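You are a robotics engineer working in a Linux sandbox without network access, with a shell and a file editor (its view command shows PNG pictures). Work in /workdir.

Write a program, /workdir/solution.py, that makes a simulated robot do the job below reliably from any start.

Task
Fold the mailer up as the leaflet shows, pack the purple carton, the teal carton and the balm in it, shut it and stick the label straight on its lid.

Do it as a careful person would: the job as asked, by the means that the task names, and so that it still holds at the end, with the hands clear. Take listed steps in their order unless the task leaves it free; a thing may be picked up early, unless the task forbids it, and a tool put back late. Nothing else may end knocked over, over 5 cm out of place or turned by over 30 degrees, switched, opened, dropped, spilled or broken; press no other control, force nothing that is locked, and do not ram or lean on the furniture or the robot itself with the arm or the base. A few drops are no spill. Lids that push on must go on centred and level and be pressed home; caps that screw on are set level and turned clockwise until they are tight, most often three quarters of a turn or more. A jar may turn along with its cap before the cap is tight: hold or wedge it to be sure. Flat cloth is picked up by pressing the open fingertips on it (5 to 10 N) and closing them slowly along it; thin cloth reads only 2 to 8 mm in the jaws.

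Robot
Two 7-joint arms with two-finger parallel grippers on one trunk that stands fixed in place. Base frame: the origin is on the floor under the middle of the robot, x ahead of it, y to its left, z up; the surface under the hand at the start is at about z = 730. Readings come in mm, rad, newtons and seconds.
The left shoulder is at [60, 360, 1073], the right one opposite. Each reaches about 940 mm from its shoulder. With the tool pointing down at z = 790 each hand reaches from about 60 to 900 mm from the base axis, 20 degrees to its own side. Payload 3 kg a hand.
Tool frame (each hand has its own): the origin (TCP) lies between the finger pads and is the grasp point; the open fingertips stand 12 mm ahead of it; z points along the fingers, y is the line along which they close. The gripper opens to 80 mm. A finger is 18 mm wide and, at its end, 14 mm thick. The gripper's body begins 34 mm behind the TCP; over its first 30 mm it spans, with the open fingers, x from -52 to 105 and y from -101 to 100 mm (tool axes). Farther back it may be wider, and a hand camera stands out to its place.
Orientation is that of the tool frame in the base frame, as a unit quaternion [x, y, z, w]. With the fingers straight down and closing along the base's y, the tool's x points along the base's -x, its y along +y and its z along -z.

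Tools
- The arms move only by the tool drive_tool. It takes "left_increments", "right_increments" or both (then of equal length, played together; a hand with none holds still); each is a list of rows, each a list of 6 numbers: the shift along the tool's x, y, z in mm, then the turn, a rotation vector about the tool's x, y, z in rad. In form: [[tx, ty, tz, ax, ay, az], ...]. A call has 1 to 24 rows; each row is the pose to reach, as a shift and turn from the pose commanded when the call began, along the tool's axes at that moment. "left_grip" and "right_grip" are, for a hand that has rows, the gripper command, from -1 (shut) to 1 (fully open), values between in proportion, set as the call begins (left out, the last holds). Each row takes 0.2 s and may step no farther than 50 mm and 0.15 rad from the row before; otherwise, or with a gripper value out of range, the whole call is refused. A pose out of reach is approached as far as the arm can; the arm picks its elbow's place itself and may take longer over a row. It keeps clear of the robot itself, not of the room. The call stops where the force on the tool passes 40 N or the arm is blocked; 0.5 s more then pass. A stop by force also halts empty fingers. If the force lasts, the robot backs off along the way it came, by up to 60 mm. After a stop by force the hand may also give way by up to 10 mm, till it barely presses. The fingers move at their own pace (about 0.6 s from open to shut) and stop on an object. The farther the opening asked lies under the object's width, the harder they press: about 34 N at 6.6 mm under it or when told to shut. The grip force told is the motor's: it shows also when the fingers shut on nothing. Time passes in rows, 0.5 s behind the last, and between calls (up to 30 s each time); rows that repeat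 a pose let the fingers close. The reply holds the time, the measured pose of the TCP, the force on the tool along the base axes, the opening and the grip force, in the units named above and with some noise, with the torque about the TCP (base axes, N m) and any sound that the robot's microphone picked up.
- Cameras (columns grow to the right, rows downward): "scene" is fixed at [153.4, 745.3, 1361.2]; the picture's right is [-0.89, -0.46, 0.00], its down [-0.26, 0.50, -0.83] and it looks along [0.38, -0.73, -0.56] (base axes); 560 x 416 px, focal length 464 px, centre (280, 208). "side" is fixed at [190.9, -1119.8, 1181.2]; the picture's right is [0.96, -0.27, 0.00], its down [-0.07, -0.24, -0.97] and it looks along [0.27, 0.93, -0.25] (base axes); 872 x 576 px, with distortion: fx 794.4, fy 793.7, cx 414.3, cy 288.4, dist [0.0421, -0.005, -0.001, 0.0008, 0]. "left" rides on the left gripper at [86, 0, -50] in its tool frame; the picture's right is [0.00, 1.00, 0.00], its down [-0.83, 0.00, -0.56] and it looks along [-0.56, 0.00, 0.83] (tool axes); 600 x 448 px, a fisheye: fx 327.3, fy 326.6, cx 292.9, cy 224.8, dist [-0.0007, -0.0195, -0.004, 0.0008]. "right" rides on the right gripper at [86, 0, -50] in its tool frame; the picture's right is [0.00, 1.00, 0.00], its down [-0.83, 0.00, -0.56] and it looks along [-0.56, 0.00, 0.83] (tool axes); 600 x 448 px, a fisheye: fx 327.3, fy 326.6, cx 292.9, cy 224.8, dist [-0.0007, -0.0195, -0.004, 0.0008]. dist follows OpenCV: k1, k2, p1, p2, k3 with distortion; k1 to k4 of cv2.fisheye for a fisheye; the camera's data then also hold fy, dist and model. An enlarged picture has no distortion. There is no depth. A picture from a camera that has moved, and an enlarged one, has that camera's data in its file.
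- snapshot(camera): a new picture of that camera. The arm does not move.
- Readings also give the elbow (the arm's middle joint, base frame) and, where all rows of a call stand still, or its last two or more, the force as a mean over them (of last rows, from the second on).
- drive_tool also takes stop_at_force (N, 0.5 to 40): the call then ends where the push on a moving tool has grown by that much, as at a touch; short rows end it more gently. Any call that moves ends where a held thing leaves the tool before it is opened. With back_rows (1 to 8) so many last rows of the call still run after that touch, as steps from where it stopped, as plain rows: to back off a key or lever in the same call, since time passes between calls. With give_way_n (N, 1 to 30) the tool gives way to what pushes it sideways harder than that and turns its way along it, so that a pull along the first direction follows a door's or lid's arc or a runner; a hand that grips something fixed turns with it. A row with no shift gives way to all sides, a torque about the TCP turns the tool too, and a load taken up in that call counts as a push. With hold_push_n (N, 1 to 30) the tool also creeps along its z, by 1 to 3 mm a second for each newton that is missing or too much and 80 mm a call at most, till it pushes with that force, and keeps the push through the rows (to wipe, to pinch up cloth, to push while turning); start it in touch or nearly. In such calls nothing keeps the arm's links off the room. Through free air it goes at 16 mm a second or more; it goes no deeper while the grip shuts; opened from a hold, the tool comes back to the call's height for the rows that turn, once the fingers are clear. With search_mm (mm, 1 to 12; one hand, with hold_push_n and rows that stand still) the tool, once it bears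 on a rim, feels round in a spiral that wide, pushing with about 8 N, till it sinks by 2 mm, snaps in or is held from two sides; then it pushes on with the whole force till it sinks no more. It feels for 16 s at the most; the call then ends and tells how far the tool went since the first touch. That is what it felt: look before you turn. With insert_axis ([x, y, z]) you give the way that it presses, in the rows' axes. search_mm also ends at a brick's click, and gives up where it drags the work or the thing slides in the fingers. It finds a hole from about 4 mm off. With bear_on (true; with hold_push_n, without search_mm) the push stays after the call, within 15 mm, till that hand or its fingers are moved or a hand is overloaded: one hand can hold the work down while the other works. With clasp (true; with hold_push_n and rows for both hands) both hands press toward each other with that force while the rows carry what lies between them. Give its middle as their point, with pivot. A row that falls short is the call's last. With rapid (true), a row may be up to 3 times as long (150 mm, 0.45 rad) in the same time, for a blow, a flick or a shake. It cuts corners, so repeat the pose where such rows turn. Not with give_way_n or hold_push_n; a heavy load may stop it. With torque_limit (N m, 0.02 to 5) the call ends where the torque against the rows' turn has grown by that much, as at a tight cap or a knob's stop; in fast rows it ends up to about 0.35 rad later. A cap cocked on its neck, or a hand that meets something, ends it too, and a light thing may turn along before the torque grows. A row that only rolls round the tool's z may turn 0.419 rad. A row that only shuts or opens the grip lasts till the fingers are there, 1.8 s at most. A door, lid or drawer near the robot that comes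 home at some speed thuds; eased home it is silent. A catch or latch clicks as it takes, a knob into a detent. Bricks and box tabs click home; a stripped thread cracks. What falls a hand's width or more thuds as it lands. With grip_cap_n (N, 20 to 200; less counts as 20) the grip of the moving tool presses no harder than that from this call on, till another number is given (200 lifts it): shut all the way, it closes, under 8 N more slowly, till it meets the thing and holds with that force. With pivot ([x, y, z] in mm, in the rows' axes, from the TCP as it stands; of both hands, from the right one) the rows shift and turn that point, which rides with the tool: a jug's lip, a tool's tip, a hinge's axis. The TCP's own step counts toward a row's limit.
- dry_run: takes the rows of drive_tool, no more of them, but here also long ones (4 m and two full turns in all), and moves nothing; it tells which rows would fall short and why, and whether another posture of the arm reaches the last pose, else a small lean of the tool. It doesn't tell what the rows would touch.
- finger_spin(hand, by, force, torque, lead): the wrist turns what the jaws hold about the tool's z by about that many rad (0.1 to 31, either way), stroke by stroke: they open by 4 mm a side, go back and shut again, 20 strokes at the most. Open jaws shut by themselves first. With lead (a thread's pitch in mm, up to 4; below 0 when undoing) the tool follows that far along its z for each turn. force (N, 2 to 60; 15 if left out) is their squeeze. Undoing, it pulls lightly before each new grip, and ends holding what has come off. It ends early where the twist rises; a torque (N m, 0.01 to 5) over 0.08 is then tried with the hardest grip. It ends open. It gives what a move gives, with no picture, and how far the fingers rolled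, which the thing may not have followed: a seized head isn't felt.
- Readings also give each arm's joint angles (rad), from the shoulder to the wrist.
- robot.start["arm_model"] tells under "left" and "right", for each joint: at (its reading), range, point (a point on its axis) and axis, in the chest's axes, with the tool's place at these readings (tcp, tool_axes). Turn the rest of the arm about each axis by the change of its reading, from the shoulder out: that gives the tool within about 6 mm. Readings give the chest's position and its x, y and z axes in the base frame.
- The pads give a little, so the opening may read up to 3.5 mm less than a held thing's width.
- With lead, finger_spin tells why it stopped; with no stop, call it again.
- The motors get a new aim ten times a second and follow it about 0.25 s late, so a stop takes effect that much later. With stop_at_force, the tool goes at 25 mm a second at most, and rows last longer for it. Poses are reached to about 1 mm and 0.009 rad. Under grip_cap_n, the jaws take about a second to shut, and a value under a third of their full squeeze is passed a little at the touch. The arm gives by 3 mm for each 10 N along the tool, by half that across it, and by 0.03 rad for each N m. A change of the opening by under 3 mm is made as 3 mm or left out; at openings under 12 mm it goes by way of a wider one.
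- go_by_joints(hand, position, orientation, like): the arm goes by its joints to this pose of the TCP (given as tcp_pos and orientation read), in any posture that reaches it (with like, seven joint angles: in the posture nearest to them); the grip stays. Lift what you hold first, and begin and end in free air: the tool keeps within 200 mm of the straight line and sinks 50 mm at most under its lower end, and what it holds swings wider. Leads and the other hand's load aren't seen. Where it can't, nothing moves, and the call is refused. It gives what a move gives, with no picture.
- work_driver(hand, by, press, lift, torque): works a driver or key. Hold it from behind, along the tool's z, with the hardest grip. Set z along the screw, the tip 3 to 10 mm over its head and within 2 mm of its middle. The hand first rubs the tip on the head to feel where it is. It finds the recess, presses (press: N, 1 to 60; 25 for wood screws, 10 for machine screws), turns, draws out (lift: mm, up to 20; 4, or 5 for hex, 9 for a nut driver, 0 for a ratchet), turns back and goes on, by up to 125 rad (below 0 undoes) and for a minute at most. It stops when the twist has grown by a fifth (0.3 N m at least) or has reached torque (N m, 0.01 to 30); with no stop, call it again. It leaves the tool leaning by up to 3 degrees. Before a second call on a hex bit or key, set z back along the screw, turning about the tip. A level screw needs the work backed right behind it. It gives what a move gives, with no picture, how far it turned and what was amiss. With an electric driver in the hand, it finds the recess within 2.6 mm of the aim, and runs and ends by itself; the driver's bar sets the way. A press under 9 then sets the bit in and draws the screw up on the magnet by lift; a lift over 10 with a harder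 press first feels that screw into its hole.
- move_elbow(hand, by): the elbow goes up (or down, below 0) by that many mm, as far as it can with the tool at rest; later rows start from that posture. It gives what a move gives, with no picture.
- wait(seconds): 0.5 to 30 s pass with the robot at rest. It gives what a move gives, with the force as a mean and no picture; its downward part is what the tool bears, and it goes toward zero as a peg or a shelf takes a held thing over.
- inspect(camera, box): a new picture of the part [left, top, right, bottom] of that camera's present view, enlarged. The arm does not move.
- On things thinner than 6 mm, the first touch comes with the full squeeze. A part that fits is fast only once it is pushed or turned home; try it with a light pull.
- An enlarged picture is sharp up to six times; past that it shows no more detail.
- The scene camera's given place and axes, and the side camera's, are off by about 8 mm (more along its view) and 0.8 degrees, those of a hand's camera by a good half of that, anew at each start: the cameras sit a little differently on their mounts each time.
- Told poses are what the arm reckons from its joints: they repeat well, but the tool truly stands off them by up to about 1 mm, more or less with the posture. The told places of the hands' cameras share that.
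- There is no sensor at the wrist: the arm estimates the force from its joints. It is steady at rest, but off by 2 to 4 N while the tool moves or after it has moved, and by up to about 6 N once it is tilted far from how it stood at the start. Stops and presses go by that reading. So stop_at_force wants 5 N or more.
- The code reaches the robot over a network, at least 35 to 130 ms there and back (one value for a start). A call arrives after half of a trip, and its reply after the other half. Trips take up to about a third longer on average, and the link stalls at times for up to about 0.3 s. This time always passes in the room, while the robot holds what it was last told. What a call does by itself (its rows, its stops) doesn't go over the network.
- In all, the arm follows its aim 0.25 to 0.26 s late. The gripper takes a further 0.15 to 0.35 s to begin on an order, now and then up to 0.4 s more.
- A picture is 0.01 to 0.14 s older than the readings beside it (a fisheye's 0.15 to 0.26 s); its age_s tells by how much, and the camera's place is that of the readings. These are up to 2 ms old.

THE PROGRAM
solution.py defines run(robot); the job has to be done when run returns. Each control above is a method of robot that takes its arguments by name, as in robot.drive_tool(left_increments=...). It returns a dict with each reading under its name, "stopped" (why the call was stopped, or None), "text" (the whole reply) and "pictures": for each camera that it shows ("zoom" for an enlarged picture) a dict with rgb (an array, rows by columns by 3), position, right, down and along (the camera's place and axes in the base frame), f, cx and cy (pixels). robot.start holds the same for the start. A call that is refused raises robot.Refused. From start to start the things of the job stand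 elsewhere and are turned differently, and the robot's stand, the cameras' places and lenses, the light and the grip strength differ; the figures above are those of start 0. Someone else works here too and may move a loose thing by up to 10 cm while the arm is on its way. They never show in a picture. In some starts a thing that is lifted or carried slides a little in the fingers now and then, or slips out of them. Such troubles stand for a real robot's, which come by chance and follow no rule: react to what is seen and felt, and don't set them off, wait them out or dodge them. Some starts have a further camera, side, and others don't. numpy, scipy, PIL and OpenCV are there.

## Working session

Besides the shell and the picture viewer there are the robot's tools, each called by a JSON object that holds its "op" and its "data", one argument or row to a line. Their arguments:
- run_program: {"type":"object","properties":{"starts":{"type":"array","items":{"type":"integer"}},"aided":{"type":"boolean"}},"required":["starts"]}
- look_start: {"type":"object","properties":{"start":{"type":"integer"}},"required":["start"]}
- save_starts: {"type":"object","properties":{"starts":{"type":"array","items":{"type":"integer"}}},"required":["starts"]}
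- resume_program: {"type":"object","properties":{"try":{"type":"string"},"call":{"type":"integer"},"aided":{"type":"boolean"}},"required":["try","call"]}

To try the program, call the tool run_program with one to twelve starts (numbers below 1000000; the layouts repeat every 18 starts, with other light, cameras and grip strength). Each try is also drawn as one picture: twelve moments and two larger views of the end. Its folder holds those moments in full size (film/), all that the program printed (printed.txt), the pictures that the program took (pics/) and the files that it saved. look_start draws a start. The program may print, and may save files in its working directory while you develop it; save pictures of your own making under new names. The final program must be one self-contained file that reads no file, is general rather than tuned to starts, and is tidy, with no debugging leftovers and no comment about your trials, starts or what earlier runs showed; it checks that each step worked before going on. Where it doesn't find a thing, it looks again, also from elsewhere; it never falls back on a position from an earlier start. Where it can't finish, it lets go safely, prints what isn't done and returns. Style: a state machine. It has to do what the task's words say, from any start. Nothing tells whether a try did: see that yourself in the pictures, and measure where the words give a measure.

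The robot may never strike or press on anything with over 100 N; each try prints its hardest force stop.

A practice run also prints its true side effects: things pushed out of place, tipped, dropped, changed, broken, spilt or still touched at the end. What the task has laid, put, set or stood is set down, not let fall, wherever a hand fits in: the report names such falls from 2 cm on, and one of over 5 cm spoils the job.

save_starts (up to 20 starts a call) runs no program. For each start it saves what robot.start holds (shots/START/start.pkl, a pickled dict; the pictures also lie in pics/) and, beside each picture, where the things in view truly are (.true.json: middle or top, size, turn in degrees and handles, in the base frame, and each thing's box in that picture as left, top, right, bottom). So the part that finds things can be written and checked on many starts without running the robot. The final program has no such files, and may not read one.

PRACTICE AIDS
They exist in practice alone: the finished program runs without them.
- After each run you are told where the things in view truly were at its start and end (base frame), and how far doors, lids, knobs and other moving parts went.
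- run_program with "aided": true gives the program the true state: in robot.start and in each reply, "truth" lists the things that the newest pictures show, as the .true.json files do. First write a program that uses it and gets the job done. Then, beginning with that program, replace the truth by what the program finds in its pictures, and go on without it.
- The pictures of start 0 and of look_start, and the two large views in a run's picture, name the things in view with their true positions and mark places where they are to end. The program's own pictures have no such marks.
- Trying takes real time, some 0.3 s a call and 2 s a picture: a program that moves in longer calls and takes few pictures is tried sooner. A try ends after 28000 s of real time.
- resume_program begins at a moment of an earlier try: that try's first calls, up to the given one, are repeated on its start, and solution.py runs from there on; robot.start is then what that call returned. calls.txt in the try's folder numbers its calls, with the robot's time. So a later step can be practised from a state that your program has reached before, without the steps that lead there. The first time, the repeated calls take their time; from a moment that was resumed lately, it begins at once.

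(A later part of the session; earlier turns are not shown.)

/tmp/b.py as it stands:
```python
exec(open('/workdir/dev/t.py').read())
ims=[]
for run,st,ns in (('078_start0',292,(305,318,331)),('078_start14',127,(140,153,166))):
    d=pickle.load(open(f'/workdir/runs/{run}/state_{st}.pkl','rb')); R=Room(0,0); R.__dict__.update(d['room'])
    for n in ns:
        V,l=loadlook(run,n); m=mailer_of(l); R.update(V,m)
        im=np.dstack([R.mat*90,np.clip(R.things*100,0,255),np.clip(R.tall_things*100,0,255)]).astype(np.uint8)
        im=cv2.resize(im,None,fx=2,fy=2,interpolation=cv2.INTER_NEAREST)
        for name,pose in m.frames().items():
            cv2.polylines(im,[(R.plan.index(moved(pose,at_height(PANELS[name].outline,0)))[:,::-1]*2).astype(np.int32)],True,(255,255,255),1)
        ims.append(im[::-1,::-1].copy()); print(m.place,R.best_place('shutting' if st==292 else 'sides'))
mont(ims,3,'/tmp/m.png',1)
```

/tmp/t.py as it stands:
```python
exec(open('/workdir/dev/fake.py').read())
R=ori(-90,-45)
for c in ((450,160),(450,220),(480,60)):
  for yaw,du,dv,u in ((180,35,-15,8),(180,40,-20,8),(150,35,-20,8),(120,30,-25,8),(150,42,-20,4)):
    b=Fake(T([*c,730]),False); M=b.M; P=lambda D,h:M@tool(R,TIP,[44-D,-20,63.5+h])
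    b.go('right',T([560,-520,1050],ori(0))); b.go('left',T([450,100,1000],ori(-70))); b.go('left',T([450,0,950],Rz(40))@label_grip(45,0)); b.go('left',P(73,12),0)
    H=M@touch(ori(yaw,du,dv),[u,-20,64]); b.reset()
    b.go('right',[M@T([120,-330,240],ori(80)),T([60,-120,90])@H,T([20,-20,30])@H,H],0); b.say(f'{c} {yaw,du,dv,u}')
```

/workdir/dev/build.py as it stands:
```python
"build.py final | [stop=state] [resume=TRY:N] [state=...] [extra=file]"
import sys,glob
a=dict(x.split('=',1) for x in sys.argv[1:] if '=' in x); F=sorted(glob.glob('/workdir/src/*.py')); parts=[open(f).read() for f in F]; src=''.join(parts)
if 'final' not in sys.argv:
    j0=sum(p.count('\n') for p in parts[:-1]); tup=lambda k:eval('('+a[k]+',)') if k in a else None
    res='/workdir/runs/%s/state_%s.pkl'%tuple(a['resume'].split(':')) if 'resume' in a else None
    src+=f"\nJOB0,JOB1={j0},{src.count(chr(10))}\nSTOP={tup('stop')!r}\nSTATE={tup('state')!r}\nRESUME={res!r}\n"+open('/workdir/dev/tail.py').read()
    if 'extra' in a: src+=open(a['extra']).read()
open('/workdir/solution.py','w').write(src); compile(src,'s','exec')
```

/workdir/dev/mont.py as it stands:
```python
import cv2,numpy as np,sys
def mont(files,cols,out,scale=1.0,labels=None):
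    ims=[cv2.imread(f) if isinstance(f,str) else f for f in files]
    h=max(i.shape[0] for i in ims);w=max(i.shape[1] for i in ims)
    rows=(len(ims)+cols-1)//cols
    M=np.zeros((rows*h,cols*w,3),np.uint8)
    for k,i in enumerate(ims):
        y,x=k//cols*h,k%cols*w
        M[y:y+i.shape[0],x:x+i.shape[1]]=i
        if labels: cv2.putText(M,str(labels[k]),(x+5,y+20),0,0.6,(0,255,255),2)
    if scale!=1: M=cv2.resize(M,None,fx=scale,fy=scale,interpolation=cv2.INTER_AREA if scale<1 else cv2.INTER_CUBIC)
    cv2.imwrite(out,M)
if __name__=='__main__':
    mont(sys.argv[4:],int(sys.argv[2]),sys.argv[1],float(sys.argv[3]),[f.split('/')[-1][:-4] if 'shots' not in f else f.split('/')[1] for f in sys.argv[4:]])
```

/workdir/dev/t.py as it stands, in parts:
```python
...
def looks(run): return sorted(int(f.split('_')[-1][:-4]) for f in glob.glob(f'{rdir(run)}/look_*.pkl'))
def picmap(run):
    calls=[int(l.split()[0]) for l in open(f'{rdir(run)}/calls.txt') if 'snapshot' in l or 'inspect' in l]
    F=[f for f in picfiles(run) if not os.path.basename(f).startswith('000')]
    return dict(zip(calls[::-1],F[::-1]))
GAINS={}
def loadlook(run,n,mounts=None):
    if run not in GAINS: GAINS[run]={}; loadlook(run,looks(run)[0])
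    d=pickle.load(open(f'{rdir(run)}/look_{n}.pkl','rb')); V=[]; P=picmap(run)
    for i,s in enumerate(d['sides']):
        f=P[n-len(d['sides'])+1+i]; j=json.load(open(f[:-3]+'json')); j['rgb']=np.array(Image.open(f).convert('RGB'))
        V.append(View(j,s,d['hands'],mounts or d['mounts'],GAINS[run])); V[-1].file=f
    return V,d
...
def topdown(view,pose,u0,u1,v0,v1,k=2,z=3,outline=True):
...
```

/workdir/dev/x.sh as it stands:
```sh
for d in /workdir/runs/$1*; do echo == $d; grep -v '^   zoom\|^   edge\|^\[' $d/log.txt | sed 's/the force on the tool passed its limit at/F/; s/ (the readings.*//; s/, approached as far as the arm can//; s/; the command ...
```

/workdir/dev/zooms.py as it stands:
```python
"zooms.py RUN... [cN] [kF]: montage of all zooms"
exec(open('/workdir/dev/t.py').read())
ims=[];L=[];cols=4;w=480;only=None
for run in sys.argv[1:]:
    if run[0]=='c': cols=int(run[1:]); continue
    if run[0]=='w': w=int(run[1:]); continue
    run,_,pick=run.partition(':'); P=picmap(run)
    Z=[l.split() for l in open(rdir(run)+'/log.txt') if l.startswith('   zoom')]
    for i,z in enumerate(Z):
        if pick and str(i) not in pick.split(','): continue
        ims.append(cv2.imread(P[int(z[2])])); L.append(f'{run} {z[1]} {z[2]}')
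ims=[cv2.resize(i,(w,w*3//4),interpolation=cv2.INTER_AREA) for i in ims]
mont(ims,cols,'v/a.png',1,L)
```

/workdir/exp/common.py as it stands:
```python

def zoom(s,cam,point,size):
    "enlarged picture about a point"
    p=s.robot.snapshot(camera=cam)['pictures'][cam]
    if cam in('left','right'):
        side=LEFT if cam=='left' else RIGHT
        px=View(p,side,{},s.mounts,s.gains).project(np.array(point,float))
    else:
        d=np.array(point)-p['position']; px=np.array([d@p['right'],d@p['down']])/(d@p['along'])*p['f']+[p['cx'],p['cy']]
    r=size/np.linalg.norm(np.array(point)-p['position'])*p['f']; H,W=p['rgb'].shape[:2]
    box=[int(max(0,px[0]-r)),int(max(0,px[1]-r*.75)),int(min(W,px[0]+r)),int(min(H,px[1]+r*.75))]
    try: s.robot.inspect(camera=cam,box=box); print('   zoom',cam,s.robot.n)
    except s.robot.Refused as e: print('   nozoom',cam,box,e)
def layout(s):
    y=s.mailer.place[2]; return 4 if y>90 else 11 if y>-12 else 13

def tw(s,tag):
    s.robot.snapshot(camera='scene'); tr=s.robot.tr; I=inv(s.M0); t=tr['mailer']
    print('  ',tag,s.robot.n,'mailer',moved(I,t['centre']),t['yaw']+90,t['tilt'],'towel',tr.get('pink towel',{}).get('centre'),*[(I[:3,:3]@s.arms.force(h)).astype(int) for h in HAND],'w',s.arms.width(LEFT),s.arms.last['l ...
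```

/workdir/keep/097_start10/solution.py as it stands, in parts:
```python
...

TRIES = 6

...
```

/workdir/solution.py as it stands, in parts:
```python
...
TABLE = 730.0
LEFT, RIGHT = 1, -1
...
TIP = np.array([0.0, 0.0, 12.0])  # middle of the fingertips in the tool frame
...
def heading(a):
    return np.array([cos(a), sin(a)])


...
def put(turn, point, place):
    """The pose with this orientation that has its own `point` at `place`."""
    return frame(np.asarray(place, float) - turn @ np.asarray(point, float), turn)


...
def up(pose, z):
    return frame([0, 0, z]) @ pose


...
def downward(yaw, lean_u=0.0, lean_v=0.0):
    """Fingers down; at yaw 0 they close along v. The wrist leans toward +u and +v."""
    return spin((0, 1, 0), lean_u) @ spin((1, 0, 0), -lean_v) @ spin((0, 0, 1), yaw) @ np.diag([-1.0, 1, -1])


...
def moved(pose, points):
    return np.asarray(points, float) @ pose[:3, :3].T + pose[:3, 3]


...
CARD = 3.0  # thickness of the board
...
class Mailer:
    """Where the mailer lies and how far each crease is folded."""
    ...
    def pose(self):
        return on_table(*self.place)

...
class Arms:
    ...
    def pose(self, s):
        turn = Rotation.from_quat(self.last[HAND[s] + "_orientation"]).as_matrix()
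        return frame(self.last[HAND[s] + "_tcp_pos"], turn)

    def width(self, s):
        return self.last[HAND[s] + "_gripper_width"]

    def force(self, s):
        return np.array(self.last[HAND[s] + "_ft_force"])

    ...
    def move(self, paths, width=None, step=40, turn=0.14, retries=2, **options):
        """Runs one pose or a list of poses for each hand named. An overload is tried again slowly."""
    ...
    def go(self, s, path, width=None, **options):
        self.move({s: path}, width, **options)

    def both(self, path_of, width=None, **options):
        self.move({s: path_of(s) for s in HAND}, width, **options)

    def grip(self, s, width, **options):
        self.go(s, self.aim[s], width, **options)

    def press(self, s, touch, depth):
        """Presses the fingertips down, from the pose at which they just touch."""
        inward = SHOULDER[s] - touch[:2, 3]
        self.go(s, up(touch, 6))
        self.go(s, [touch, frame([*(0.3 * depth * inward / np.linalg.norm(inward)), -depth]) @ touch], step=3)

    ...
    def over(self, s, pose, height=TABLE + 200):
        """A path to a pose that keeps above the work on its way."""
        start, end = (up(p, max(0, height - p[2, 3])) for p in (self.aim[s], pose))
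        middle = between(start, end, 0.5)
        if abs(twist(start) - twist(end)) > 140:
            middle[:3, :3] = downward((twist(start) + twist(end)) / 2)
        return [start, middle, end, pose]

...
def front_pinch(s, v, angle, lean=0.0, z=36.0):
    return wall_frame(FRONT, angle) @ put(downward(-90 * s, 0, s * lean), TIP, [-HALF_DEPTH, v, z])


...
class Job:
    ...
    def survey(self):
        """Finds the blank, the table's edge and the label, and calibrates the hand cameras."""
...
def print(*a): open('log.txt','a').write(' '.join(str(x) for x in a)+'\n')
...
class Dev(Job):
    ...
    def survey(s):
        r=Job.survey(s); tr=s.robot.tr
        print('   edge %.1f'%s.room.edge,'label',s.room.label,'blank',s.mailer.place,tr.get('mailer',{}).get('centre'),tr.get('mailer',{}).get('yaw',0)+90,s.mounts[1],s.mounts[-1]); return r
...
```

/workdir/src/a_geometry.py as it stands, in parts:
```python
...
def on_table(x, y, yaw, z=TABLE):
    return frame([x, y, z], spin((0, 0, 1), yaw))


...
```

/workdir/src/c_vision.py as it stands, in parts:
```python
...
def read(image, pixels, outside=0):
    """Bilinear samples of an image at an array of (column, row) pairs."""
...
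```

{"op": "resume_program", "data": {
  "try": "099_start11",
  "call": 37,
  "aided": true
}}

```text
start 11: the program ran to its end; ended at 67 s after 18 calls; force stops 3, the hardest at 40 N; side effects: swap box back is still touched; mani towel is still touched; picture: runs/100_start11/film.png
truly, at the start (base frame, mm): mailer middle [455.0, 212.0, 732.0], turned -98.0 degrees; purple carton middle [692.0, -166.0, 749.0], turned -89.0 degrees; mailer inside top [459.0, 212.0, 733.0], turned -98.0 degrees; teal carton middle [635.0, -164.0, 749.0], turned -91.0 degrees; balm middle [579.0, -163.0, 747.0], turned -94.0 degrees; label middle [354.0, -224.0, 805.0], turned -71.0 degrees; label feeder middle [389.0, -211.0, 767.0], turned -71.0 degrees; swatch stick middle [524.0, -368.0, 748.0], turned 89.0 degrees; swatch stick middle [558.0, -368.0, 748.0], turned 90.0 degrees; swatch stick middle [592.0, -368.0, 748.0], turned 91.0 degrees; goods board middle [635.0, -164.0, 733.0], turned -91.0 degrees; swatch stick middle [629.0, -368.0, 748.0], turned 89.0 degrees; stick rest middle [610.0, -370.0, 737.0], turned -90.0 degrees; swatch stick middle [663.0, -368.0, 748.0], turned 90.0 degrees; mailer back wall middle [547.0, 200.0, 732.0], turned to -0.2 degrees (shut 90.0, open 0.0); swatch stick middle [697.0, -368.0, 748.0], turned 91.0 degrees
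truly, at the end (base frame, mm): mailer middle [438.0, 224.0, 732.0], turned -106.0 degrees; purple carton middle [692.0, -166.0, 749.0], turned -89.0 degrees; mailer inside top [442.0, 223.0, 733.0], turned -106.0 degrees; balm middle [579.0, -163.0, 747.0], turned -94.0 degrees; label middle [354.0, -224.0, 805.0], turned -71.0 degrees; pink towel middle [533.0, 492.0, 747.0], its own corners [[644.0, 569.0, 733.0], [444.0, 510.0, 733.0], [423.0, 450.0, 741.0], [588.0, 365.0, 743.0]], 29% lying open; mailer back wall middle [527.0, 198.0, 732.0], turned to -0.0 degrees (shut 90.0, open 0.0); mailer left inner wall middle [493.0, 415.0, 739.0], turned to 0.5 degrees (shut 90.0, open 0.0); mailer right back ear middle [492.0, 81.0, 732.0], turned to 0.5 degrees (shut 90.0, open 0.0); mailer left wall top middle [484.0, 382.0, 736.0], turned to 0.9 degrees (shut 90.0, open 0.0); mailer right outer wall middle [402.0, 99.0, 732.0], turned to 0.1 degrees (shut 90.0, open 0.0); mailer lid middle [615.0, 173.0, 732.0], turned to 0.0 degrees (shut 90.0, open 0.0); mailer front wall middle [349.0, 250.0, 732.0], turned to 0.2 degrees (shut 90.0, open 0.0); mailer left outer wall middle [474.0, 349.0, 734.0], turned to 3.6 degrees (shut 90.0, open 0.0); mailer left back ear middle [560.0, 316.0, 732.0], turned to 0.2 degrees (shut 90.0, open 0.0); mailer right wall top middle [392.0, 66.0, 732.0], turned to 0.0 degrees (shut 90.0, open 0.0)
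truly, parts that move: mailer back wall turns from 90 (shut) to 0 (open) degrees: -0.2 at the start, -0.9 to -0 on the way, -0 at the end; mailer front wall turns from 90 (shut) to 0 (open) degrees: 0 at the start, 0 to 0.2 on the way, 0.2 at the end; mailer left front ear turns from 90 (shut) to 0 (open) degrees: -0 at the start, -0 to -0 on the way, -0 at the end; mailer left outer wall turns from 90 (shut) to 0 (open) degrees: 1.4 at the start, 0.3 to 5.4 on the way, 3.6 at the end; mailer right inner wall turns from 90 (shut) to 0 (open) degrees: 0.1 at the start, 0.1 to 0.1 on the way, 0.1 at the end; mailer left wall top turns from 90 (shut) to 0 (open) degrees: 1.5 at the start, -2.7 to 2.9 on the way, 0.9 at the end; mailer left inner wall turns from 90 (shut) to 0 (open) degrees: 1.3 at the start, -3.9 to 2.5 on the way, 0.5 at the end; mailer right wall top turns from 90 (shut) to 0 (open) degrees: 0.1 at the start, 0 to 0.1 on the way, 0 at the end
```

```bash
cd /workdir && sh dev/x.sh 100; sed -i "s/return dict(zip(calls\[::-1\],F\[::-1\]))/off=int(os.environ.get('OFF',0)); return dict(zip([c-off for c in calls[::-1]],F[::-1]))/" dev/t.py; OFF=37 python dev/zooms.py 100_start11 c3 w600
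```

```text
== /workdir/runs/100_start11
   start 1 mailer [-17.4 -7 1] -16 0 towel [527, 475, 747] [-4  3 18] [ 3  0 10] w 5.4 [0.19, -0.05, -0.22] 329
   raised 4 mailer [-17.4 -7 1] -16 0 towel [527, 474, 748] [-1  2  5] [ 0 -4 18] w 5.4 [-0.03, -0.32, -0.24] 353
   pull 1 6 mailer [-17.4 -7 1] -16 0 towel [528, 477, 747] [-2 -3  4] [ 0 -3 18] w 5.4 [0, -0.24, -0.09] 373
   pull 2 8 mailer [-17.4 -7 1] -16 0 towel [529, 481, 747] [-1 -4  3] [ 0 -3 18] w 5.4 [-0.07, -0.09, -0.17] 395
   pull 3 12 mailer [-17.8 -4 1] -16 0 towel [531, 486, 747] [ 0 -9  4] [ 1  1 16] w 5.4 [-0.12, -0.16, -0.1] 419
   ! 13  0 stopped in row 6 (right hand): F 40 N
   pull 4 14 mailer [-17.6 9.2 2] -16 0 towel [533, 492, 747] [ 0 -1  2] [0 0 1] w 5.4 [0.13, -0.1, -0.21] 439
   towel [[527, 475, 747]] [[533, 492, 747]]
END [18 66s/445]
```

View /workdir/v/a.png

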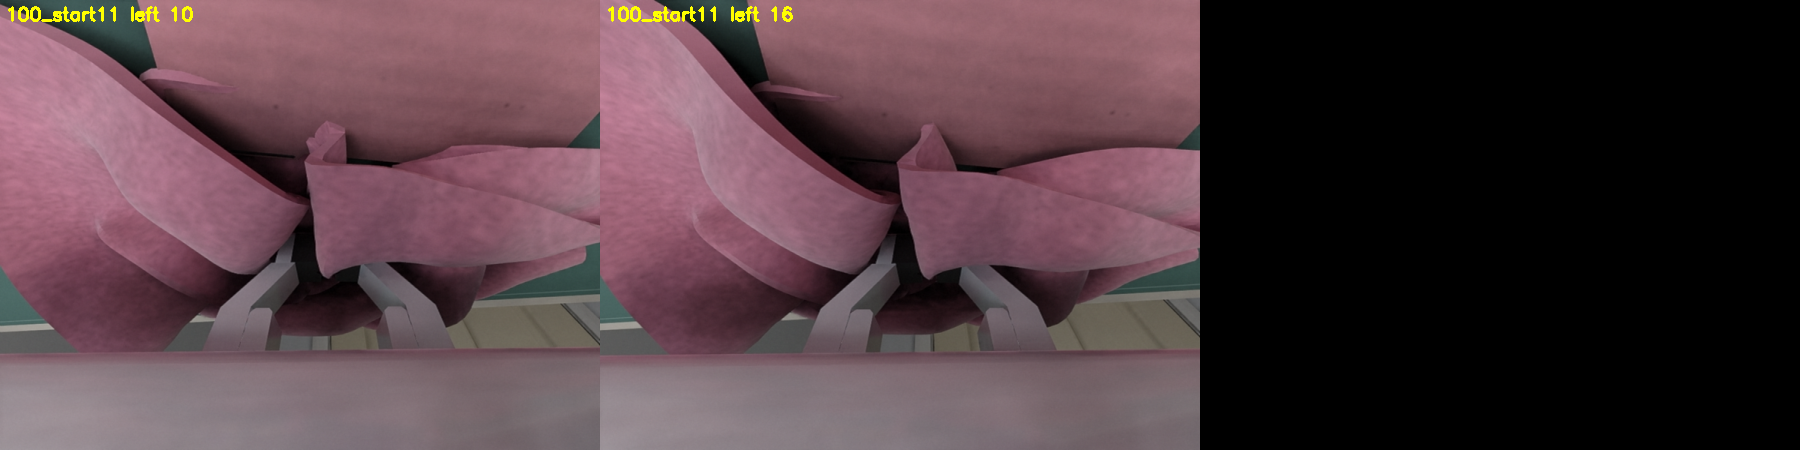

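```bash
cd /workdir && cat exp/common.py - > exp/b.py <<'E'
def exp(s):
    s.survey(); A=s.arms; M=s.M0=s.mailer.pose; L=layout(s); tw(s,'start'); home=s.robot.tr['pink towel']['centre']
    c=moved(M,[*{13:(20,248),11:(24,248),4:(248,-122)}[L],0])
    def hand(z,yaw,p=c): return put(downward(yaw),TIP,[*p[:2],TABLE+z])
    hold=hand(CARD,90,c-[20,270,0])
    A.move({LEFT:A.over(LEFT,hand(70,-105)),RIGHT:A.over(RIGHT,up(hold,60))},80)
    A.press(RIGHT,hold,5)
    A.go(LEFT,hand(5,-105),step=8); A.grip(LEFT,0); A.go(LEFT,hand(8,-105)); tw(s,'pinched')
    for yaws in((-60,-10),(40,85),(130,175)):
        A.go(LEFT,[hand(8,y) for y in yaws],retries=4); tw(s,f'twist {yaws[-1]}')
        if yaws[-1]>0: zoom(s,'left',c,80)
    zoom(s,'scene',c,160)
    A.go(RIGHT,up(hold,40))
    A.go(LEFT,hand(40,175),step=6); tw(s,'lift');  zoom(s,'left',c+[0,0,20],80)
    A.go(LEFT,hand(40,175,home),step=10); tw(s,'carried');  zoom(s,'scene',c,160)
    A.go(LEFT,[hand(40,y,home) for y in(90,0,-90)],turn=0.14); tw(s,'unwound')
    A.go(LEFT,hand(20,-90,home)); A.grip(LEFT,60); A.go(LEFT,hand(200,-90,home)); tw(s,'left'); zoom(s,'scene',c,160)
Dev.exp=exp
E
python dev/build.py state="'exp'" extra=exp/b.py && sed -i 's/^TRIES = 6/TRIES = 1/' solution.py && echo ok
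```

```text
ok
```

{"op": "run_program", "data": {
  "starts": [4,11,13],
  "aided": true
}}

```text
start 4: the program ran to its end; ended at 41 s after 37 calls; force stops 3, the hardest at 43 N; side effects: none; picture: runs/101_start4/film.png
truly, at the start (base frame, mm): mailer middle [452.0, 220.0, 732.0], turned 18.0 degrees; purple carton middle [682.0, -126.0, 749.0], turned -138.0 degrees; mailer inside top [450.0, 223.0, 733.0], turned 18.0 degrees; teal carton middle [646.0, -82.0, 749.0], turned -140.0 degrees; balm middle [610.0, -39.0, 747.0], turned -143.0 degrees; label middle [395.0, -142.0, 805.0], turned -112.0 degrees; label feeder middle [430.0, -157.0, 767.0], turned -112.0 degrees; swatch stick middle [524.0, -318.0, 748.0], turned 89.0 degrees; swatch stick middle [558.0, -318.0, 748.0], turned 90.0 degrees; swatch stick middle [592.0, -318.0, 748.0], turned 91.0 degrees; mailer back wall middle [423.0, 308.0, 732.0], turned to 0.7 degrees (shut 90.0, open 0.0); goods board middle [646.0, -82.0, 733.0], turned -140.0 degrees; swatch stick middle [629.0, -318.0, 748.0], turned 89.0 degrees; mailer right outer wall middle [575.0, 259.0, 732.0], turned to -0.3 degrees (shut 90.0, open 0.0); mailer front wall middle [480.0, 131.0, 732.0], turned to -0.0 degrees (shut 90.0, open 0.0); stick rest middle [610.0, -320.0, 737.0], turned -90.0 degrees
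truly, at the end (base frame, mm): mailer middle [476.0, 212.0, 732.0], turned 22.0 degrees; purple carton middle [682.0, -126.0, 749.0], turned -138.0 degrees; mailer inside top [475.0, 215.0, 733.0], turned 22.0 degrees; teal carton middle [646.0, -82.0, 749.0], turned -140.0 degrees; balm middle [610.0, -39.0, 747.0], turned -143.0 degrees; label middle [395.0, -142.0, 805.0], turned -112.0 degrees; pink towel middle [516.0, 536.0, 751.0], its own corners [[563.0, 625.0, 733.0], [449.0, 548.0, 732.0], [402.0, 476.0, 733.0], [676.0, 544.0, 733.0]], 29% lying open; mailer right lid wing middle [510.0, 425.0, 735.0], turned to 1.9 degrees (shut 90.0, open 0.0); mailer back wall middle [442.0, 298.0, 732.0], turned to 0.5 degrees (shut 90.0, open 0.0); mailer front wall middle [511.0, 126.0, 732.0], turned to 0.3 degrees (shut 90.0, open 0.0); mailer tuck flap middle [375.0, 464.0, 737.0], turned to 1.4 degrees (shut 90.0, open 0.0); mailer left outer wall middle [356.0, 163.0, 732.0], turned to 0.2 degrees (shut 90.0, open 0.0); mailer right outer wall middle [597.0, 260.0, 732.0], turned to -0.0 degrees (shut 90.0, open 0.0); mailer lid middle [408.0, 383.0, 734.0], turned to 0.8 degrees (shut 90.0, open 0.0); mailer left back ear middle [329.0, 251.0, 732.0], turned to 0.3 degrees (shut 90.0, open 0.0); mailer right back ear middle [556.0, 342.0, 732.0], turned to 0.4 degrees (shut 90.0, open 0.0)
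truly, parts that move: mailer back wall turns from 90 (shut) to 0 (open) degrees: 0.7 at the start, 0.2 to 1.2 on the way, 0.5 at the end; mailer right outer wall turns from 90 (shut) to 0 (open) degrees: -0.3 at the start, -0.3 to 0.5 on the way, -0 at the end; mailer front wall turns from 90 (shut) to 0 (open) degrees: -0 at the start, -0 to 0.3 on the way, 0.3 at the end; mailer left back ear turns from 90 (shut) to 0 (open) degrees: 0 at the start, 0 to 0.3 on the way, 0.3 at the end; mailer lid turns from 90 (shut) to 0 (open) degrees: 1.2 at the start, -0.2 to 1.2 on the way, 0.8 at the end; mailer left outer wall turns from 90 (shut) to 0 (open) degrees: 0.2 at the start, 0.1 to 0.3 on the way, 0.2 at the end; mailer left lid wing turns from 90 (shut) to 0 (open) degrees: -0 at the start, -0 to -0 on the way, -0 at the end; mailer left wall top turns from 90 (shut) to 0 (open) degrees: -0 at the start, -0 to -0 on the way, -0 at the end

start 11: the program ran to its end; ended at 59 s after 47 calls; force stops 4, the hardest at 40 N; side effects: none; picture: runs/101_start11/film.png
truly, at the start (base frame, mm): mailer middle [455.0, 212.0, 732.0], turned -98.0 degrees; purple carton middle [692.0, -166.0, 749.0], turned -89.0 degrees; mailer inside top [459.0, 212.0, 733.0], turned -98.0 degrees; teal carton middle [635.0, -164.0, 749.0], turned -91.0 degrees; balm middle [579.0, -163.0, 747.0], turned -94.0 degrees; label middle [354.0, -224.0, 805.0], turned -71.0 degrees; label feeder middle [389.0, -211.0, 767.0], turned -71.0 degrees; swatch stick middle [524.0, -368.0, 748.0], turned 89.0 degrees; swatch stick middle [558.0, -368.0, 748.0], turned 90.0 degrees; swatch stick middle [592.0, -368.0, 748.0], turned 91.0 degrees; goods board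 middle [635.0, -164.0, 733.0], turned -91.0 degrees; swatch stick middle [629.0, -368.0, 748.0], turned 89.0 degrees; stick rest middle [610.0, -370.0, 737.0], turned -90.0 degrees; swatch stick middle [663.0, -368.0, 748.0], turned 90.0 degrees; mailer back wall middle [547.0, 200.0, 732.0], turned to -0.2 degrees (shut 90.0, open 0.0); swatch stick middle [697.0, -368.0, 748.0], turned 91.0 degrees
truly, at the end (base frame, mm): mailer middle [468.0, 261.0, 732.0], turned -100.0 degrees; purple carton middle [692.0, -166.0, 749.0], turned -89.0 degrees; mailer inside top [471.0, 261.0, 733.0], turned -100.0 degrees; teal carton middle [635.0, -164.0, 749.0], turned -91.0 degrees; balm middle [579.0, -163.0, 747.0], turned -94.0 degrees; label middle [354.0, -224.0, 805.0], turned -71.0 degrees; pink towel middle [504.0, 481.0, 751.0], its own corners [[392.0, 562.0, 733.0], [445.0, 392.0, 737.0], [598.0, 425.0, 733.0], [611.0, 591.0, 733.0]], 31% lying open; mailer left inner wall middle [501.0, 458.0, 736.0], turned to 1.5 degrees (shut 90.0, open 0.0); mailer left wall top middle [495.0, 424.0, 733.0], turned to 1.5 degrees (shut 90.0, open 0.0); mailer left outer wall middle [489.0, 390.0, 732.0], turned to 1.5 degrees (shut 90.0, open 0.0); mailer right outer wall middle [446.0, 133.0, 732.0], turned to 0.0 degrees (shut 90.0, open 0.0); mailer right back ear middle [537.0, 125.0, 732.0], turned to 0.2 degrees (shut 90.0, open 0.0); mailer back wall middle [559.0, 246.0, 731.0], turned to -0.0 degrees (shut 90.0, open 0.0); mailer right wall top middle [440.0, 99.0, 732.0], turned to 0.0 degrees (shut 90.0, open 0.0); mailer left back ear middle [578.0, 367.0, 732.0], turned to 0.4 degrees (shut 90.0, open 0.0); mailer left front ear middle [398.0, 397.0, 732.0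], turned to 0.1 degrees (shut 90.0, open 0.0)
truly, parts that move: mailer back wall turns from 90 (shut) to 0 (open) degrees: -0.2 at the start, -0.2 to -0 on the way, -0 at the end; mailer front wall turns from 90 (shut) to 0 (open) degrees: 0 at the start, 0 to 0.5 on the way, 0.3 at the end; mailer left front ear turns from 90 (shut) to 0 (open) degrees: -0 at the start, -0 to 0.1 on the way, 0.1 at the end; mailer left outer wall turns from 90 (shut) to 0 (open) degrees: 1.4 at the start, 0.4 to 2.8 on the way, 1.5 at the end; mailer right inner wall turns from 90 (shut) to 0 (open) degrees: 0.1 at the start, 0 to 0.1 on the way, 0 at the end; mailer left wall top turns from 90 (shut) to 0 (open) degrees: 1.5 at the start, -1.4 to 1.5 on the way, 1.5 at the end; mailer left inner wall turns from 90 (shut) to 0 (open) degrees: 1.3 at the start, -1.9 to 1.5 on the way, 1.5 at the end; mailer right wall top turns from 90 (shut) to 0 (open) degrees: 0.1 at the start, 0 to 0.1 on the way, 0 at the end

start 13: the program ran to its end; ended at 55 s after 56 calls; force stops 0; side effects: none; picture: runs/101_start13/film.png
truly, at the start (base frame, mm): mailer middle [452.0, 232.0, 732.0], turned -106.0 degrees; purple carton middle [698.0, -30.0, 749.0], turned -73.0 degrees; mailer inside top [455.0, 231.0, 733.0], turned -106.0 degrees; teal carton middle [643.0, -45.0, 749.0], turned -75.0 degrees; balm middle [589.0, -60.0, 747.0], turned -78.0 degrees; label middle [372.0, -163.0, 805.0], turned -82.0 degrees; goods board middle [643.0, -45.0, 733.0], turned -75.0 degrees; label feeder middle [410.0, -158.0, 767.0], turned -82.0 degrees; swatch stick middle [608.0, -318.0, 748.0], turned 90.0 degrees; swatch stick middle [574.0, -318.0, 748.0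], turned 89.0 degrees; swatch stick middle [642.0, -318.0, 748.0], turned 91.0 degrees; swatch stick middle [679.0, -318.0, 748.0], turned 89.0 degrees; mailer back wall middle [541.0, 206.0, 732.0], turned to -0.1 degrees (shut 90.0, open 0.0); mailer left outer wall middle [488.0, 357.0, 732.0], turned to 1.0 degrees (shut 90.0, open 0.0); mailer front wall middle [362.0, 258.0, 732.0], turned to -0.0 degrees (shut 90.0, open 0.0); swatch stick middle [713.0, -318.0, 748.0], turned 90.0 degrees
truly, at the end (base frame, mm): mailer middle [467.0, 241.0, 732.0], turned -105.0 degrees; purple carton middle [698.0, -30.0, 749.0], turned -73.0 degrees; mailer inside top [470.0, 240.0, 733.0], turned -105.0 degrees; teal carton middle [643.0, -45.0, 749.0], turned -75.0 degrees; balm middle [589.0, -60.0, 747.0], turned -78.0 degrees; label middle [372.0, -163.0, 805.0], turned -82.0 degrees; mailer back wall middle [557.0, 217.0, 731.0], turned to -0.0 degrees (shut 90.0, open 0.0); mailer right back ear middle [524.0, 99.0, 732.0], turned to 0.1 degrees (shut 90.0, open 0.0); mailer right outer wall middle [434.0, 115.0, 732.0], turned to 0.0 degrees (shut 90.0, open 0.0); mailer lid middle [645.0, 194.0, 732.0], turned to 0.0 degrees (shut 90.0, open 0.0); mailer right lid wing middle [618.0, 87.0, 732.0], turned to 0.1 degrees (shut 90.0, open 0.0); mailer right wall top middle [425.0, 81.0, 732.0], turned to -0.0 degrees (shut 90.0, open 0.0); mailer left back ear middle [586.0, 336.0, 732.0], turned to 0.0 degrees (shut 90.0, open 0.0); mailer front wall middle [377.0, 264.0, 732.0], turned to 0.0 degrees (shut 90.0, open 0.0); mailer left outer wall middle [499.0, 367.0, 732.0], turned to 0.0 degrees (shut 90.0, open 0.0); mailer right inner wall middle [416.0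, 48.0, 732.0], turned to -0.0 degrees (shut 90.0, open 0.0)
truly, parts that move: mailer back wall turns from 90 (shut) to 0 (open) degrees: -0.1 at the start, -0.1 to -0 on the way, -0 at the end; mailer left outer wall turns from 90 (shut) to 0 (open) degrees: 1 at the start, -0 to 1.2 on the way, 0 at the end; mailer front wall turns from 90 (shut) to 0 (open) degrees: -0 at the start, -0 to -0 on the way, 0 at the end; mailer left front ear turns from 90 (shut) to 0 (open) degrees: -0 at the start, -0 to -0 on the way, -0 at the end; mailer right inner wall turns from 90 (shut) to 0 (open) degrees: -0 at the start, -0 to -0 on the way, -0 at the end; mailer left wall top turns from 90 (shut) to 0 (open) degrees: 1.3 at the start, -0 to 1.3 on the way, -0 at the end; mailer right front ear turns from 90 (shut) to 0 (open) degrees: 0.1 at the start, 0.1 to 0.1 on the way, 0.1 at the end; mailer right outer wall turns from 90 (shut) to 0 (open) degrees: 0.2 at the start, 0 to 0.2 on the way, 0 at the end
```

```bash
cd /workdir && sh dev/x.sh 101 170; python dev/zooms.py 101_start13:0,2,5 101_start11 101_start4 c4 w480
```

```text
== /workdir/runs/101_start11
   start 17 mailer [1 -0.5 2] -8 0 towel [509, 485, 753] [ 0 -1  0] [-1  0  0] w 79.9 [-0.05, 0.11, -0.14] 23
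   pinched 24 mailer [1 -0.5 1] -8 0 towel [521, 487, 747] [-5  0 17] [0 0 7] w 13 [0.09, -0.04, 0.06] 113
   twist -10 26 mailer [4.1 -1.1 1] -10 0 towel [497, 481, 750] [-4 -1 14] [3 0 6] w 10.1 [-0.33, -0.12, -0.44] 158
   ! 27  0 stopped in row 8 (right hand): F 40 N
   twist 85 31 mailer [6.1 14.3 1] -11 0 towel [492, 473, 750] [ -4 -10  25] [1 5 7] w 8.3 [-0.43, -0.51, -0.66] 263
   ! 34  0 stopped in row 4 (right hand): F 40 N
   ! 37  0 stopped in row 5 (right hand): F 40 N
   ! 39  0 stopped in row 5 (right hand): F 40 N
   shot 41
exp: the arm was stopped: stopped in row 5 (right hand): F 40 N
Not done: exp, and the steps after it.
   towel [] [[504, 481, 751]]
END [47 59s/430]
== /workdir/runs/101_start13
   start 17 mailer [-1 0.5 2] -16 0 towel [558, 535, 753] [-3  0  0] [0 0 1] w 80.1 [-0.05, -0.37, -0.1] 22
   pinched 24 mailer [-1 0.5 1] -16 0 towel [567, 530, 751] [0 0 5] [-1 -1 10] w 6.4 [0.11, 0.01, -0.09] 60
   twist -10 26 mailer [0.5 6.1 1] -17 0 towel [558, 526, 750] [-2 -2  7] [0 1 9] w 6.4 [-0.18, -0.08, -0.36] 99
   twist 85 28 mailer [10.9 13.3 1] -15 0 towel [539, 508, 752] [-3  6  8] [-1  0  9] w 6.2 [-0.06, -0.14, -0.52] 137
   twist 175 32 mailer [10.9 13.3 1] -15 0 towel [522, 473, 751] [-2  2 11] [-1  0 10] w 6.2 [-0.14, 0.11, -0.42] 182
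   lift 39 mailer [10.9 13.3 2] -15 0 towel [523, 468, 762] [-4 -1  1] [-1  0  0] w 6.2 [0.03, -0.47, -0.23] 221
   carried 43 mailer [10.9 13.3 2] -15 0 towel [544, 514, 758] [ 0  0 -1] [-1  0  0] w 6.2 [0, 0.09, -0.19] 244
   unwound 48 mailer [10.9 13.3 2] -15 0 towel [533, 542, 755] [ 0  1 -1] [-1  0  0] w 5 [-0.16, -0.01, 0.12] 311
   left 52 mailer [10.9 13.3 2] -15 0 towel [533, 542, 755] [-1  0  1] [-1  0  0] w 59.6 [-0.13, -0.03, -0.03] 332
   towel [] [[533, 542, 755]]
END [56 55s/334]
== /workdir/runs/101_start4
   start 17 mailer [2.1 -0.9 2] 108 0 towel [511, 536, 754] [0 0 0] [0 1 0] w 80 [0.12, 0.12, 0] 22
   ! 22  0 stopped in row 1 (right hand): F 43 N
   pinched 26 mailer [-1.4 1.3 1] 104 0 towel [520, 535, 750] [ 0 -2 17] [-2  1 10] w 10.4 [0.03, 0.35, 0.09] 84
   ! 27  0 stopped in row 5 (right hand): F 40 N
   ! 29  0 stopped in row 7 (right hand): F 40 N
   shot 31
exp: the arm was stopped: stopped in row 7 (right hand): F 40 N
Not done: exp, and the steps after it.
   towel [] [[516, 536, 751]]
END [37 40s/175]
```

View /workdir/v/a.png

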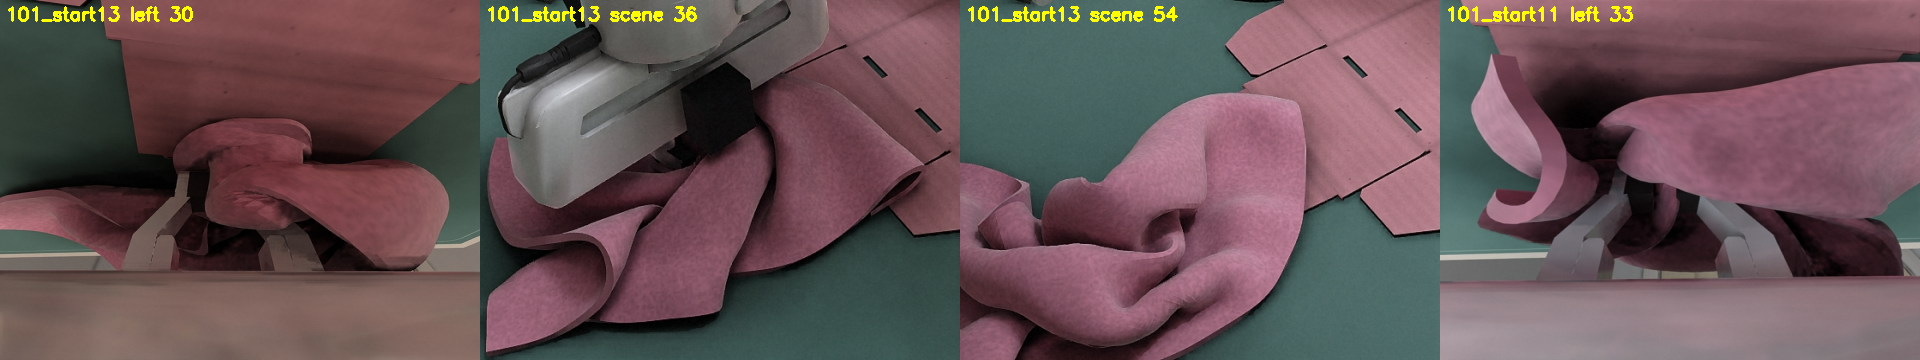

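```bash
cd /workdir && cat > /tmp/a.py <<'E'
exec(open('/workdir/dev/t.py').read())
ims=[];L=[]
for run,ns in [('080_start4',(16,68,96,140)),('080_start11',(16,53,83))]:
    _,d=loadlook(run,looks(run)[4]); mo=d['mounts']
    for n in ns:
        V,d=loadlook(run,n,mo)
        a,b=[topdown(v,on_table(0,0,0),200,900,-250,700,k=.5,outline=False) for v in V]
        ims.append(np.maximum(a,b)); L.append(f'{run} {n}')
ims.append(cv2.resize(cv2.imread(picmap('080_start4')[153]),ims[0].shape[1::-1])); L.append('scene')
mont(ims,4,'v/a.png',1,L)
E
python /tmp/a.py
```

```text
(no output)
```

View /workdir/v/a.png

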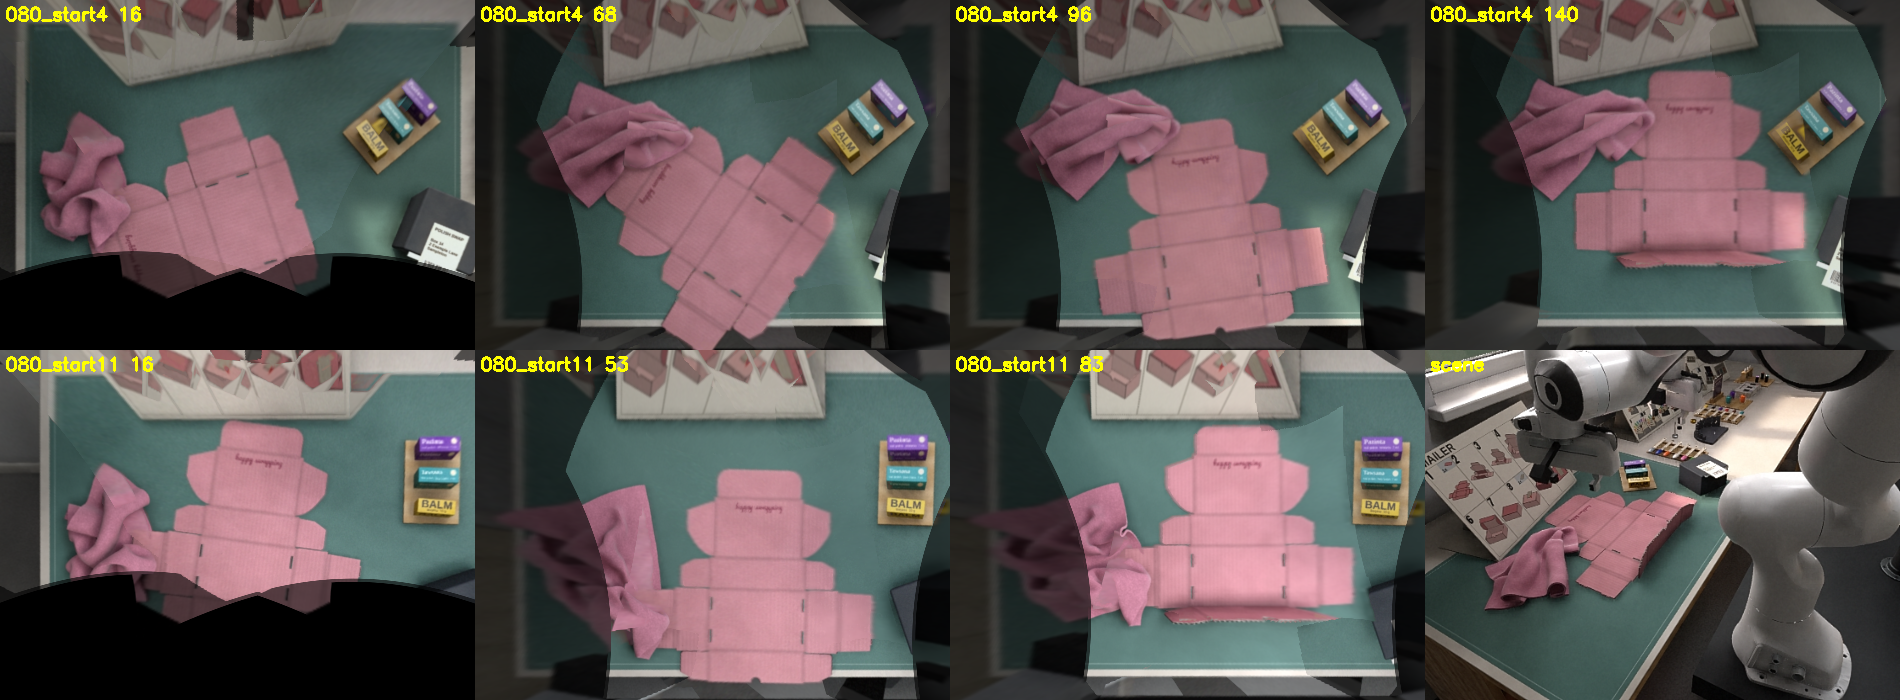

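```bash
cd /workdir && cat exp/common.py - > exp/c.py <<'E'
def exp(s):
    A=s.arms; s.mailer=Mailer(448.2,125.2,0.4,{'front':85}); M=s.M0=s.mailer.pose; tw(s,'start')
    hold=M@front_pinch(RIGHT,-60,86,z=18)
    def hand(out,z,yaw=-105): return M@put(downward(yaw),TIP,[*((24,248)+out*heading(74)),z])
    A.move({LEFT:A.over(LEFT,hand(0,70)),RIGHT:A.over(RIGHT,up(hold,80))},{LEFT:80,RIGHT:40})
    A.move({LEFT:hand(0,5),RIGHT:hold},step=10); A.both(lambda h:A.aim[h],0); A.go(LEFT,hand(0,14)); tw(s,'pinched')
    out=0
    while out<110:
        out+=6 if np.linalg.norm(A.force(LEFT))<12 else 3
        A.go(LEFT,hand(out,14),step=2,retries=0)
        print(out,(A.pose(LEFT)-hand(out,14))[:3,3],A.force(LEFT),A.force(RIGHT),A.width(LEFT))
        if np.linalg.norm(A.force(LEFT))>33: break
    tw(s,'pulled'); zoom(s,'scene',moved(M,[24,230,0]),120)
Dev.exp=exp
E
python dev/build.py state="'exp'" extra=exp/c.py && sed -i 's/^TRIES = 6/TRIES = 1/' solution.py && echo ok
```

```text
ok
```

{"op": "resume_program", "data": {
  "try": "080_start11",
  "call": 83,
  "aided": true
}}

```text
start 11: the program ran to its end; ended at 142 s after 24 calls; force stops 0; side effects: swap box front is still touched; mani towel is still touched; picture: runs/102_start11/film.png
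truly, at the start (base frame, mm): mailer middle [455.0, 212.0, 732.0], turned -98.0 degrees; purple carton middle [692.0, -166.0, 749.0], turned -89.0 degrees; mailer inside top [459.0, 212.0, 733.0], turned -98.0 degrees; teal carton middle [635.0, -164.0, 749.0], turned -91.0 degrees; balm middle [579.0, -163.0, 747.0], turned -94.0 degrees; label middle [354.0, -224.0, 805.0], turned -71.0 degrees; label feeder middle [389.0, -211.0, 767.0], turned -71.0 degrees; swatch stick middle [524.0, -368.0, 748.0], turned 89.0 degrees; swatch stick middle [558.0, -368.0, 748.0], turned 90.0 degrees; swatch stick middle [592.0, -368.0, 748.0], turned 91.0 degrees; goods board middle [635.0, -164.0, 733.0], turned -91.0 degrees; swatch stick middle [629.0, -368.0, 748.0], turned 89.0 degrees; stick rest middle [610.0, -370.0, 737.0], turned -90.0 degrees; swatch stick middle [663.0, -368.0, 748.0], turned 90.0 degrees; mailer back wall middle [547.0, 200.0, 732.0], turned to -0.2 degrees (shut 90.0, open 0.0); swatch stick middle [697.0, -368.0, 748.0], turned 91.0 degrees
truly, at the end (base frame, mm): mailer middle [450.0, 136.0, 739.0], turned -90.0 degrees; purple carton middle [692.0, -166.0, 749.0], turned -89.0 degrees; mailer inside top [454.0, 136.0, 741.0], turned -90.0 degrees; teal carton middle [635.0, -164.0, 749.0], turned -91.0 degrees; balm middle [579.0, -163.0, 747.0], turned -94.0 degrees; label middle [354.0, -224.0, 805.0], turned -71.0 degrees; pink towel middle [494.0, 446.0, 748.0], its own corners [[539.0, 576.0, 733.0], [402.0, 443.0, 733.0], [387.0, 376.0, 746.0], [641.0, 375.0, 747.0]], 36% lying open; mailer front wall middle [385.0, 134.0, 770.0], turned to 83.7 degrees (shut 90.0, open 0.0); mailer right front ear middle [380.0, 13.0, 761.0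], turned to -11.3 degrees (shut 90.0, open 0.0); mailer left inner wall middle [451.0, 335.0, 744.0], turned to 1.2 degrees (shut 90.0, open 0.0); mailer right outer wall middle [450.0, 6.0, 732.0], turned to 2.7 degrees (shut 90.0, open 0.0); mailer left wall top middle [451.0, 301.0, 744.0], turned to 0.9 degrees (shut 90.0, open 0.0); mailer right wall top middle [450.0, -28.0, 732.0], turned to 0.6 degrees (shut 90.0, open 0.0); mailer left outer wall middle [451.0, 266.0, 745.0], turned to -5.3 degrees (shut 90.0, open 0.0); mailer right inner wall middle [450.0, -63.0, 732.0], turned to 0.4 degrees (shut 90.0, open 0.0); mailer left back ear middle [542.0, 258.0, 747.0], turned to 0.0 degrees (shut 90.0, open 0.0)
truly, parts that move: mailer back wall turns from 90 (shut) to 0 (open) degrees: -0.2 at the start, -0.2 to -0 on the way, -0 at the end; mailer front wall turns from 90 (shut) to 0 (open) degrees: 0 at the start, 0 to 146.1 on the way, 83.7 at the end; mailer left front ear turns from 90 (shut) to 0 (open) degrees: -0 at the start, -11.3 to -0 on the way, -11.3 at the end; mailer left outer wall turns from 90 (shut) to 0 (open) degrees: 1.4 at the start, -5.3 to 2.1 on the way, -5.3 at the end; mailer right inner wall turns from 90 (shut) to 0 (open) degrees: 0.1 at the start, 0.1 to 0.4 on the way, 0.4 at the end; mailer left wall top turns from 90 (shut) to 0 (open) degrees: 1.5 at the start, -0.9 to 4.2 on the way, 0.9 at the end; mailer left inner wall turns from 90 (shut) to 0 (open) degrees: 1.3 at the start, -1.1 to 3.2 on the way, 1.2 at the end; mailer right wall top turns from 90 (shut) to 0 (open) degrees: 0.1 at the start, 0.1 to 0.6 on the way, 0.6 at the end
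```

```bash
cd /workdir && sh dev/x.sh 102 170; OFF=83 python dev/zooms.py 102_start11 c1 w700
```

```text
== /workdir/runs/102_start11
   start 1 mailer [1.8 -0.2 2] 0 0 towel [482, 432, 746] [-1  0  1] [0 0 0] w 79.9 [-0.06, -0.24, -0.05] 255
   pinched 6 mailer [-0.2 -2.2 2] 0 1 towel [488, 433, 747] [-1  0  0] [ 0 -1  0] w 10.8 [-0.2, -0.24, -0.03] 319
6 [0.6 -1.1 0] [-3.8 -5.1 0.4] [1.6 2.2 0.3] 10.4
12 [0.9 -0.6 0.3] [-3.9 -3.5 1.8] [1.6 2.2 -0.4] 9.4
18 [0.9 -1.7 0.6] [-2.6 -4.9 1.5] [1 4.4 -0.4] 9
24 [0.9 -2.4 0.8] [-2.2 -9.5 2.3] [0.3 6.4 0.1] 9
30 [0.9 -3.6 1] [-3.3 -11.9 4.5] [2.7 8.5 1.2] 9
33 [0.7 -4.1 0.8] [-4.7 -14.5 3.8] [3.8 12.2 0.9] 9
36 [0.2 -5.3 1.2] [-5.8 -16.3 4.3] [4.5 13.5 -0.2] 9
39 [-0.3 -6.5 0.5] [-7.1 -19.6 5.1] [4.8 15.1 -0.6] 9.4
42 [-0.8 -7.2 0.8] [-9 -21.4 4.8] [6.3 18.4 -1.2] 9.4
45 [-1.2 -8.2 0.8] [-9.6 -24.6 5.2] [6.8 21.7 -1.1] 9.4
48 [-1.1 -9.3 0.1] [-11.4 -27.4 6.4] [6.5 23.8 -1.5] 9.4
51 [-1.3 -10.7 0.3] [-10.9 -28.7 5.5] [7.3 26.3 -1.5] 9.4
54 [-1.3 -12.1 0.7] [-11.5 -31 5.4] [8 28.7 -1.1] 9.4
   pulled 20 mailer [1.9 10.8 9] 0 4 towel [494, 446, 748] [-11 -30   5] [ 8 28 -1] w 9.4 [-0.5, -0.19, -0.08] 510
   towel [[482, 432, 746]] [[494, 446, 748]]
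END [24 141s/518]
```

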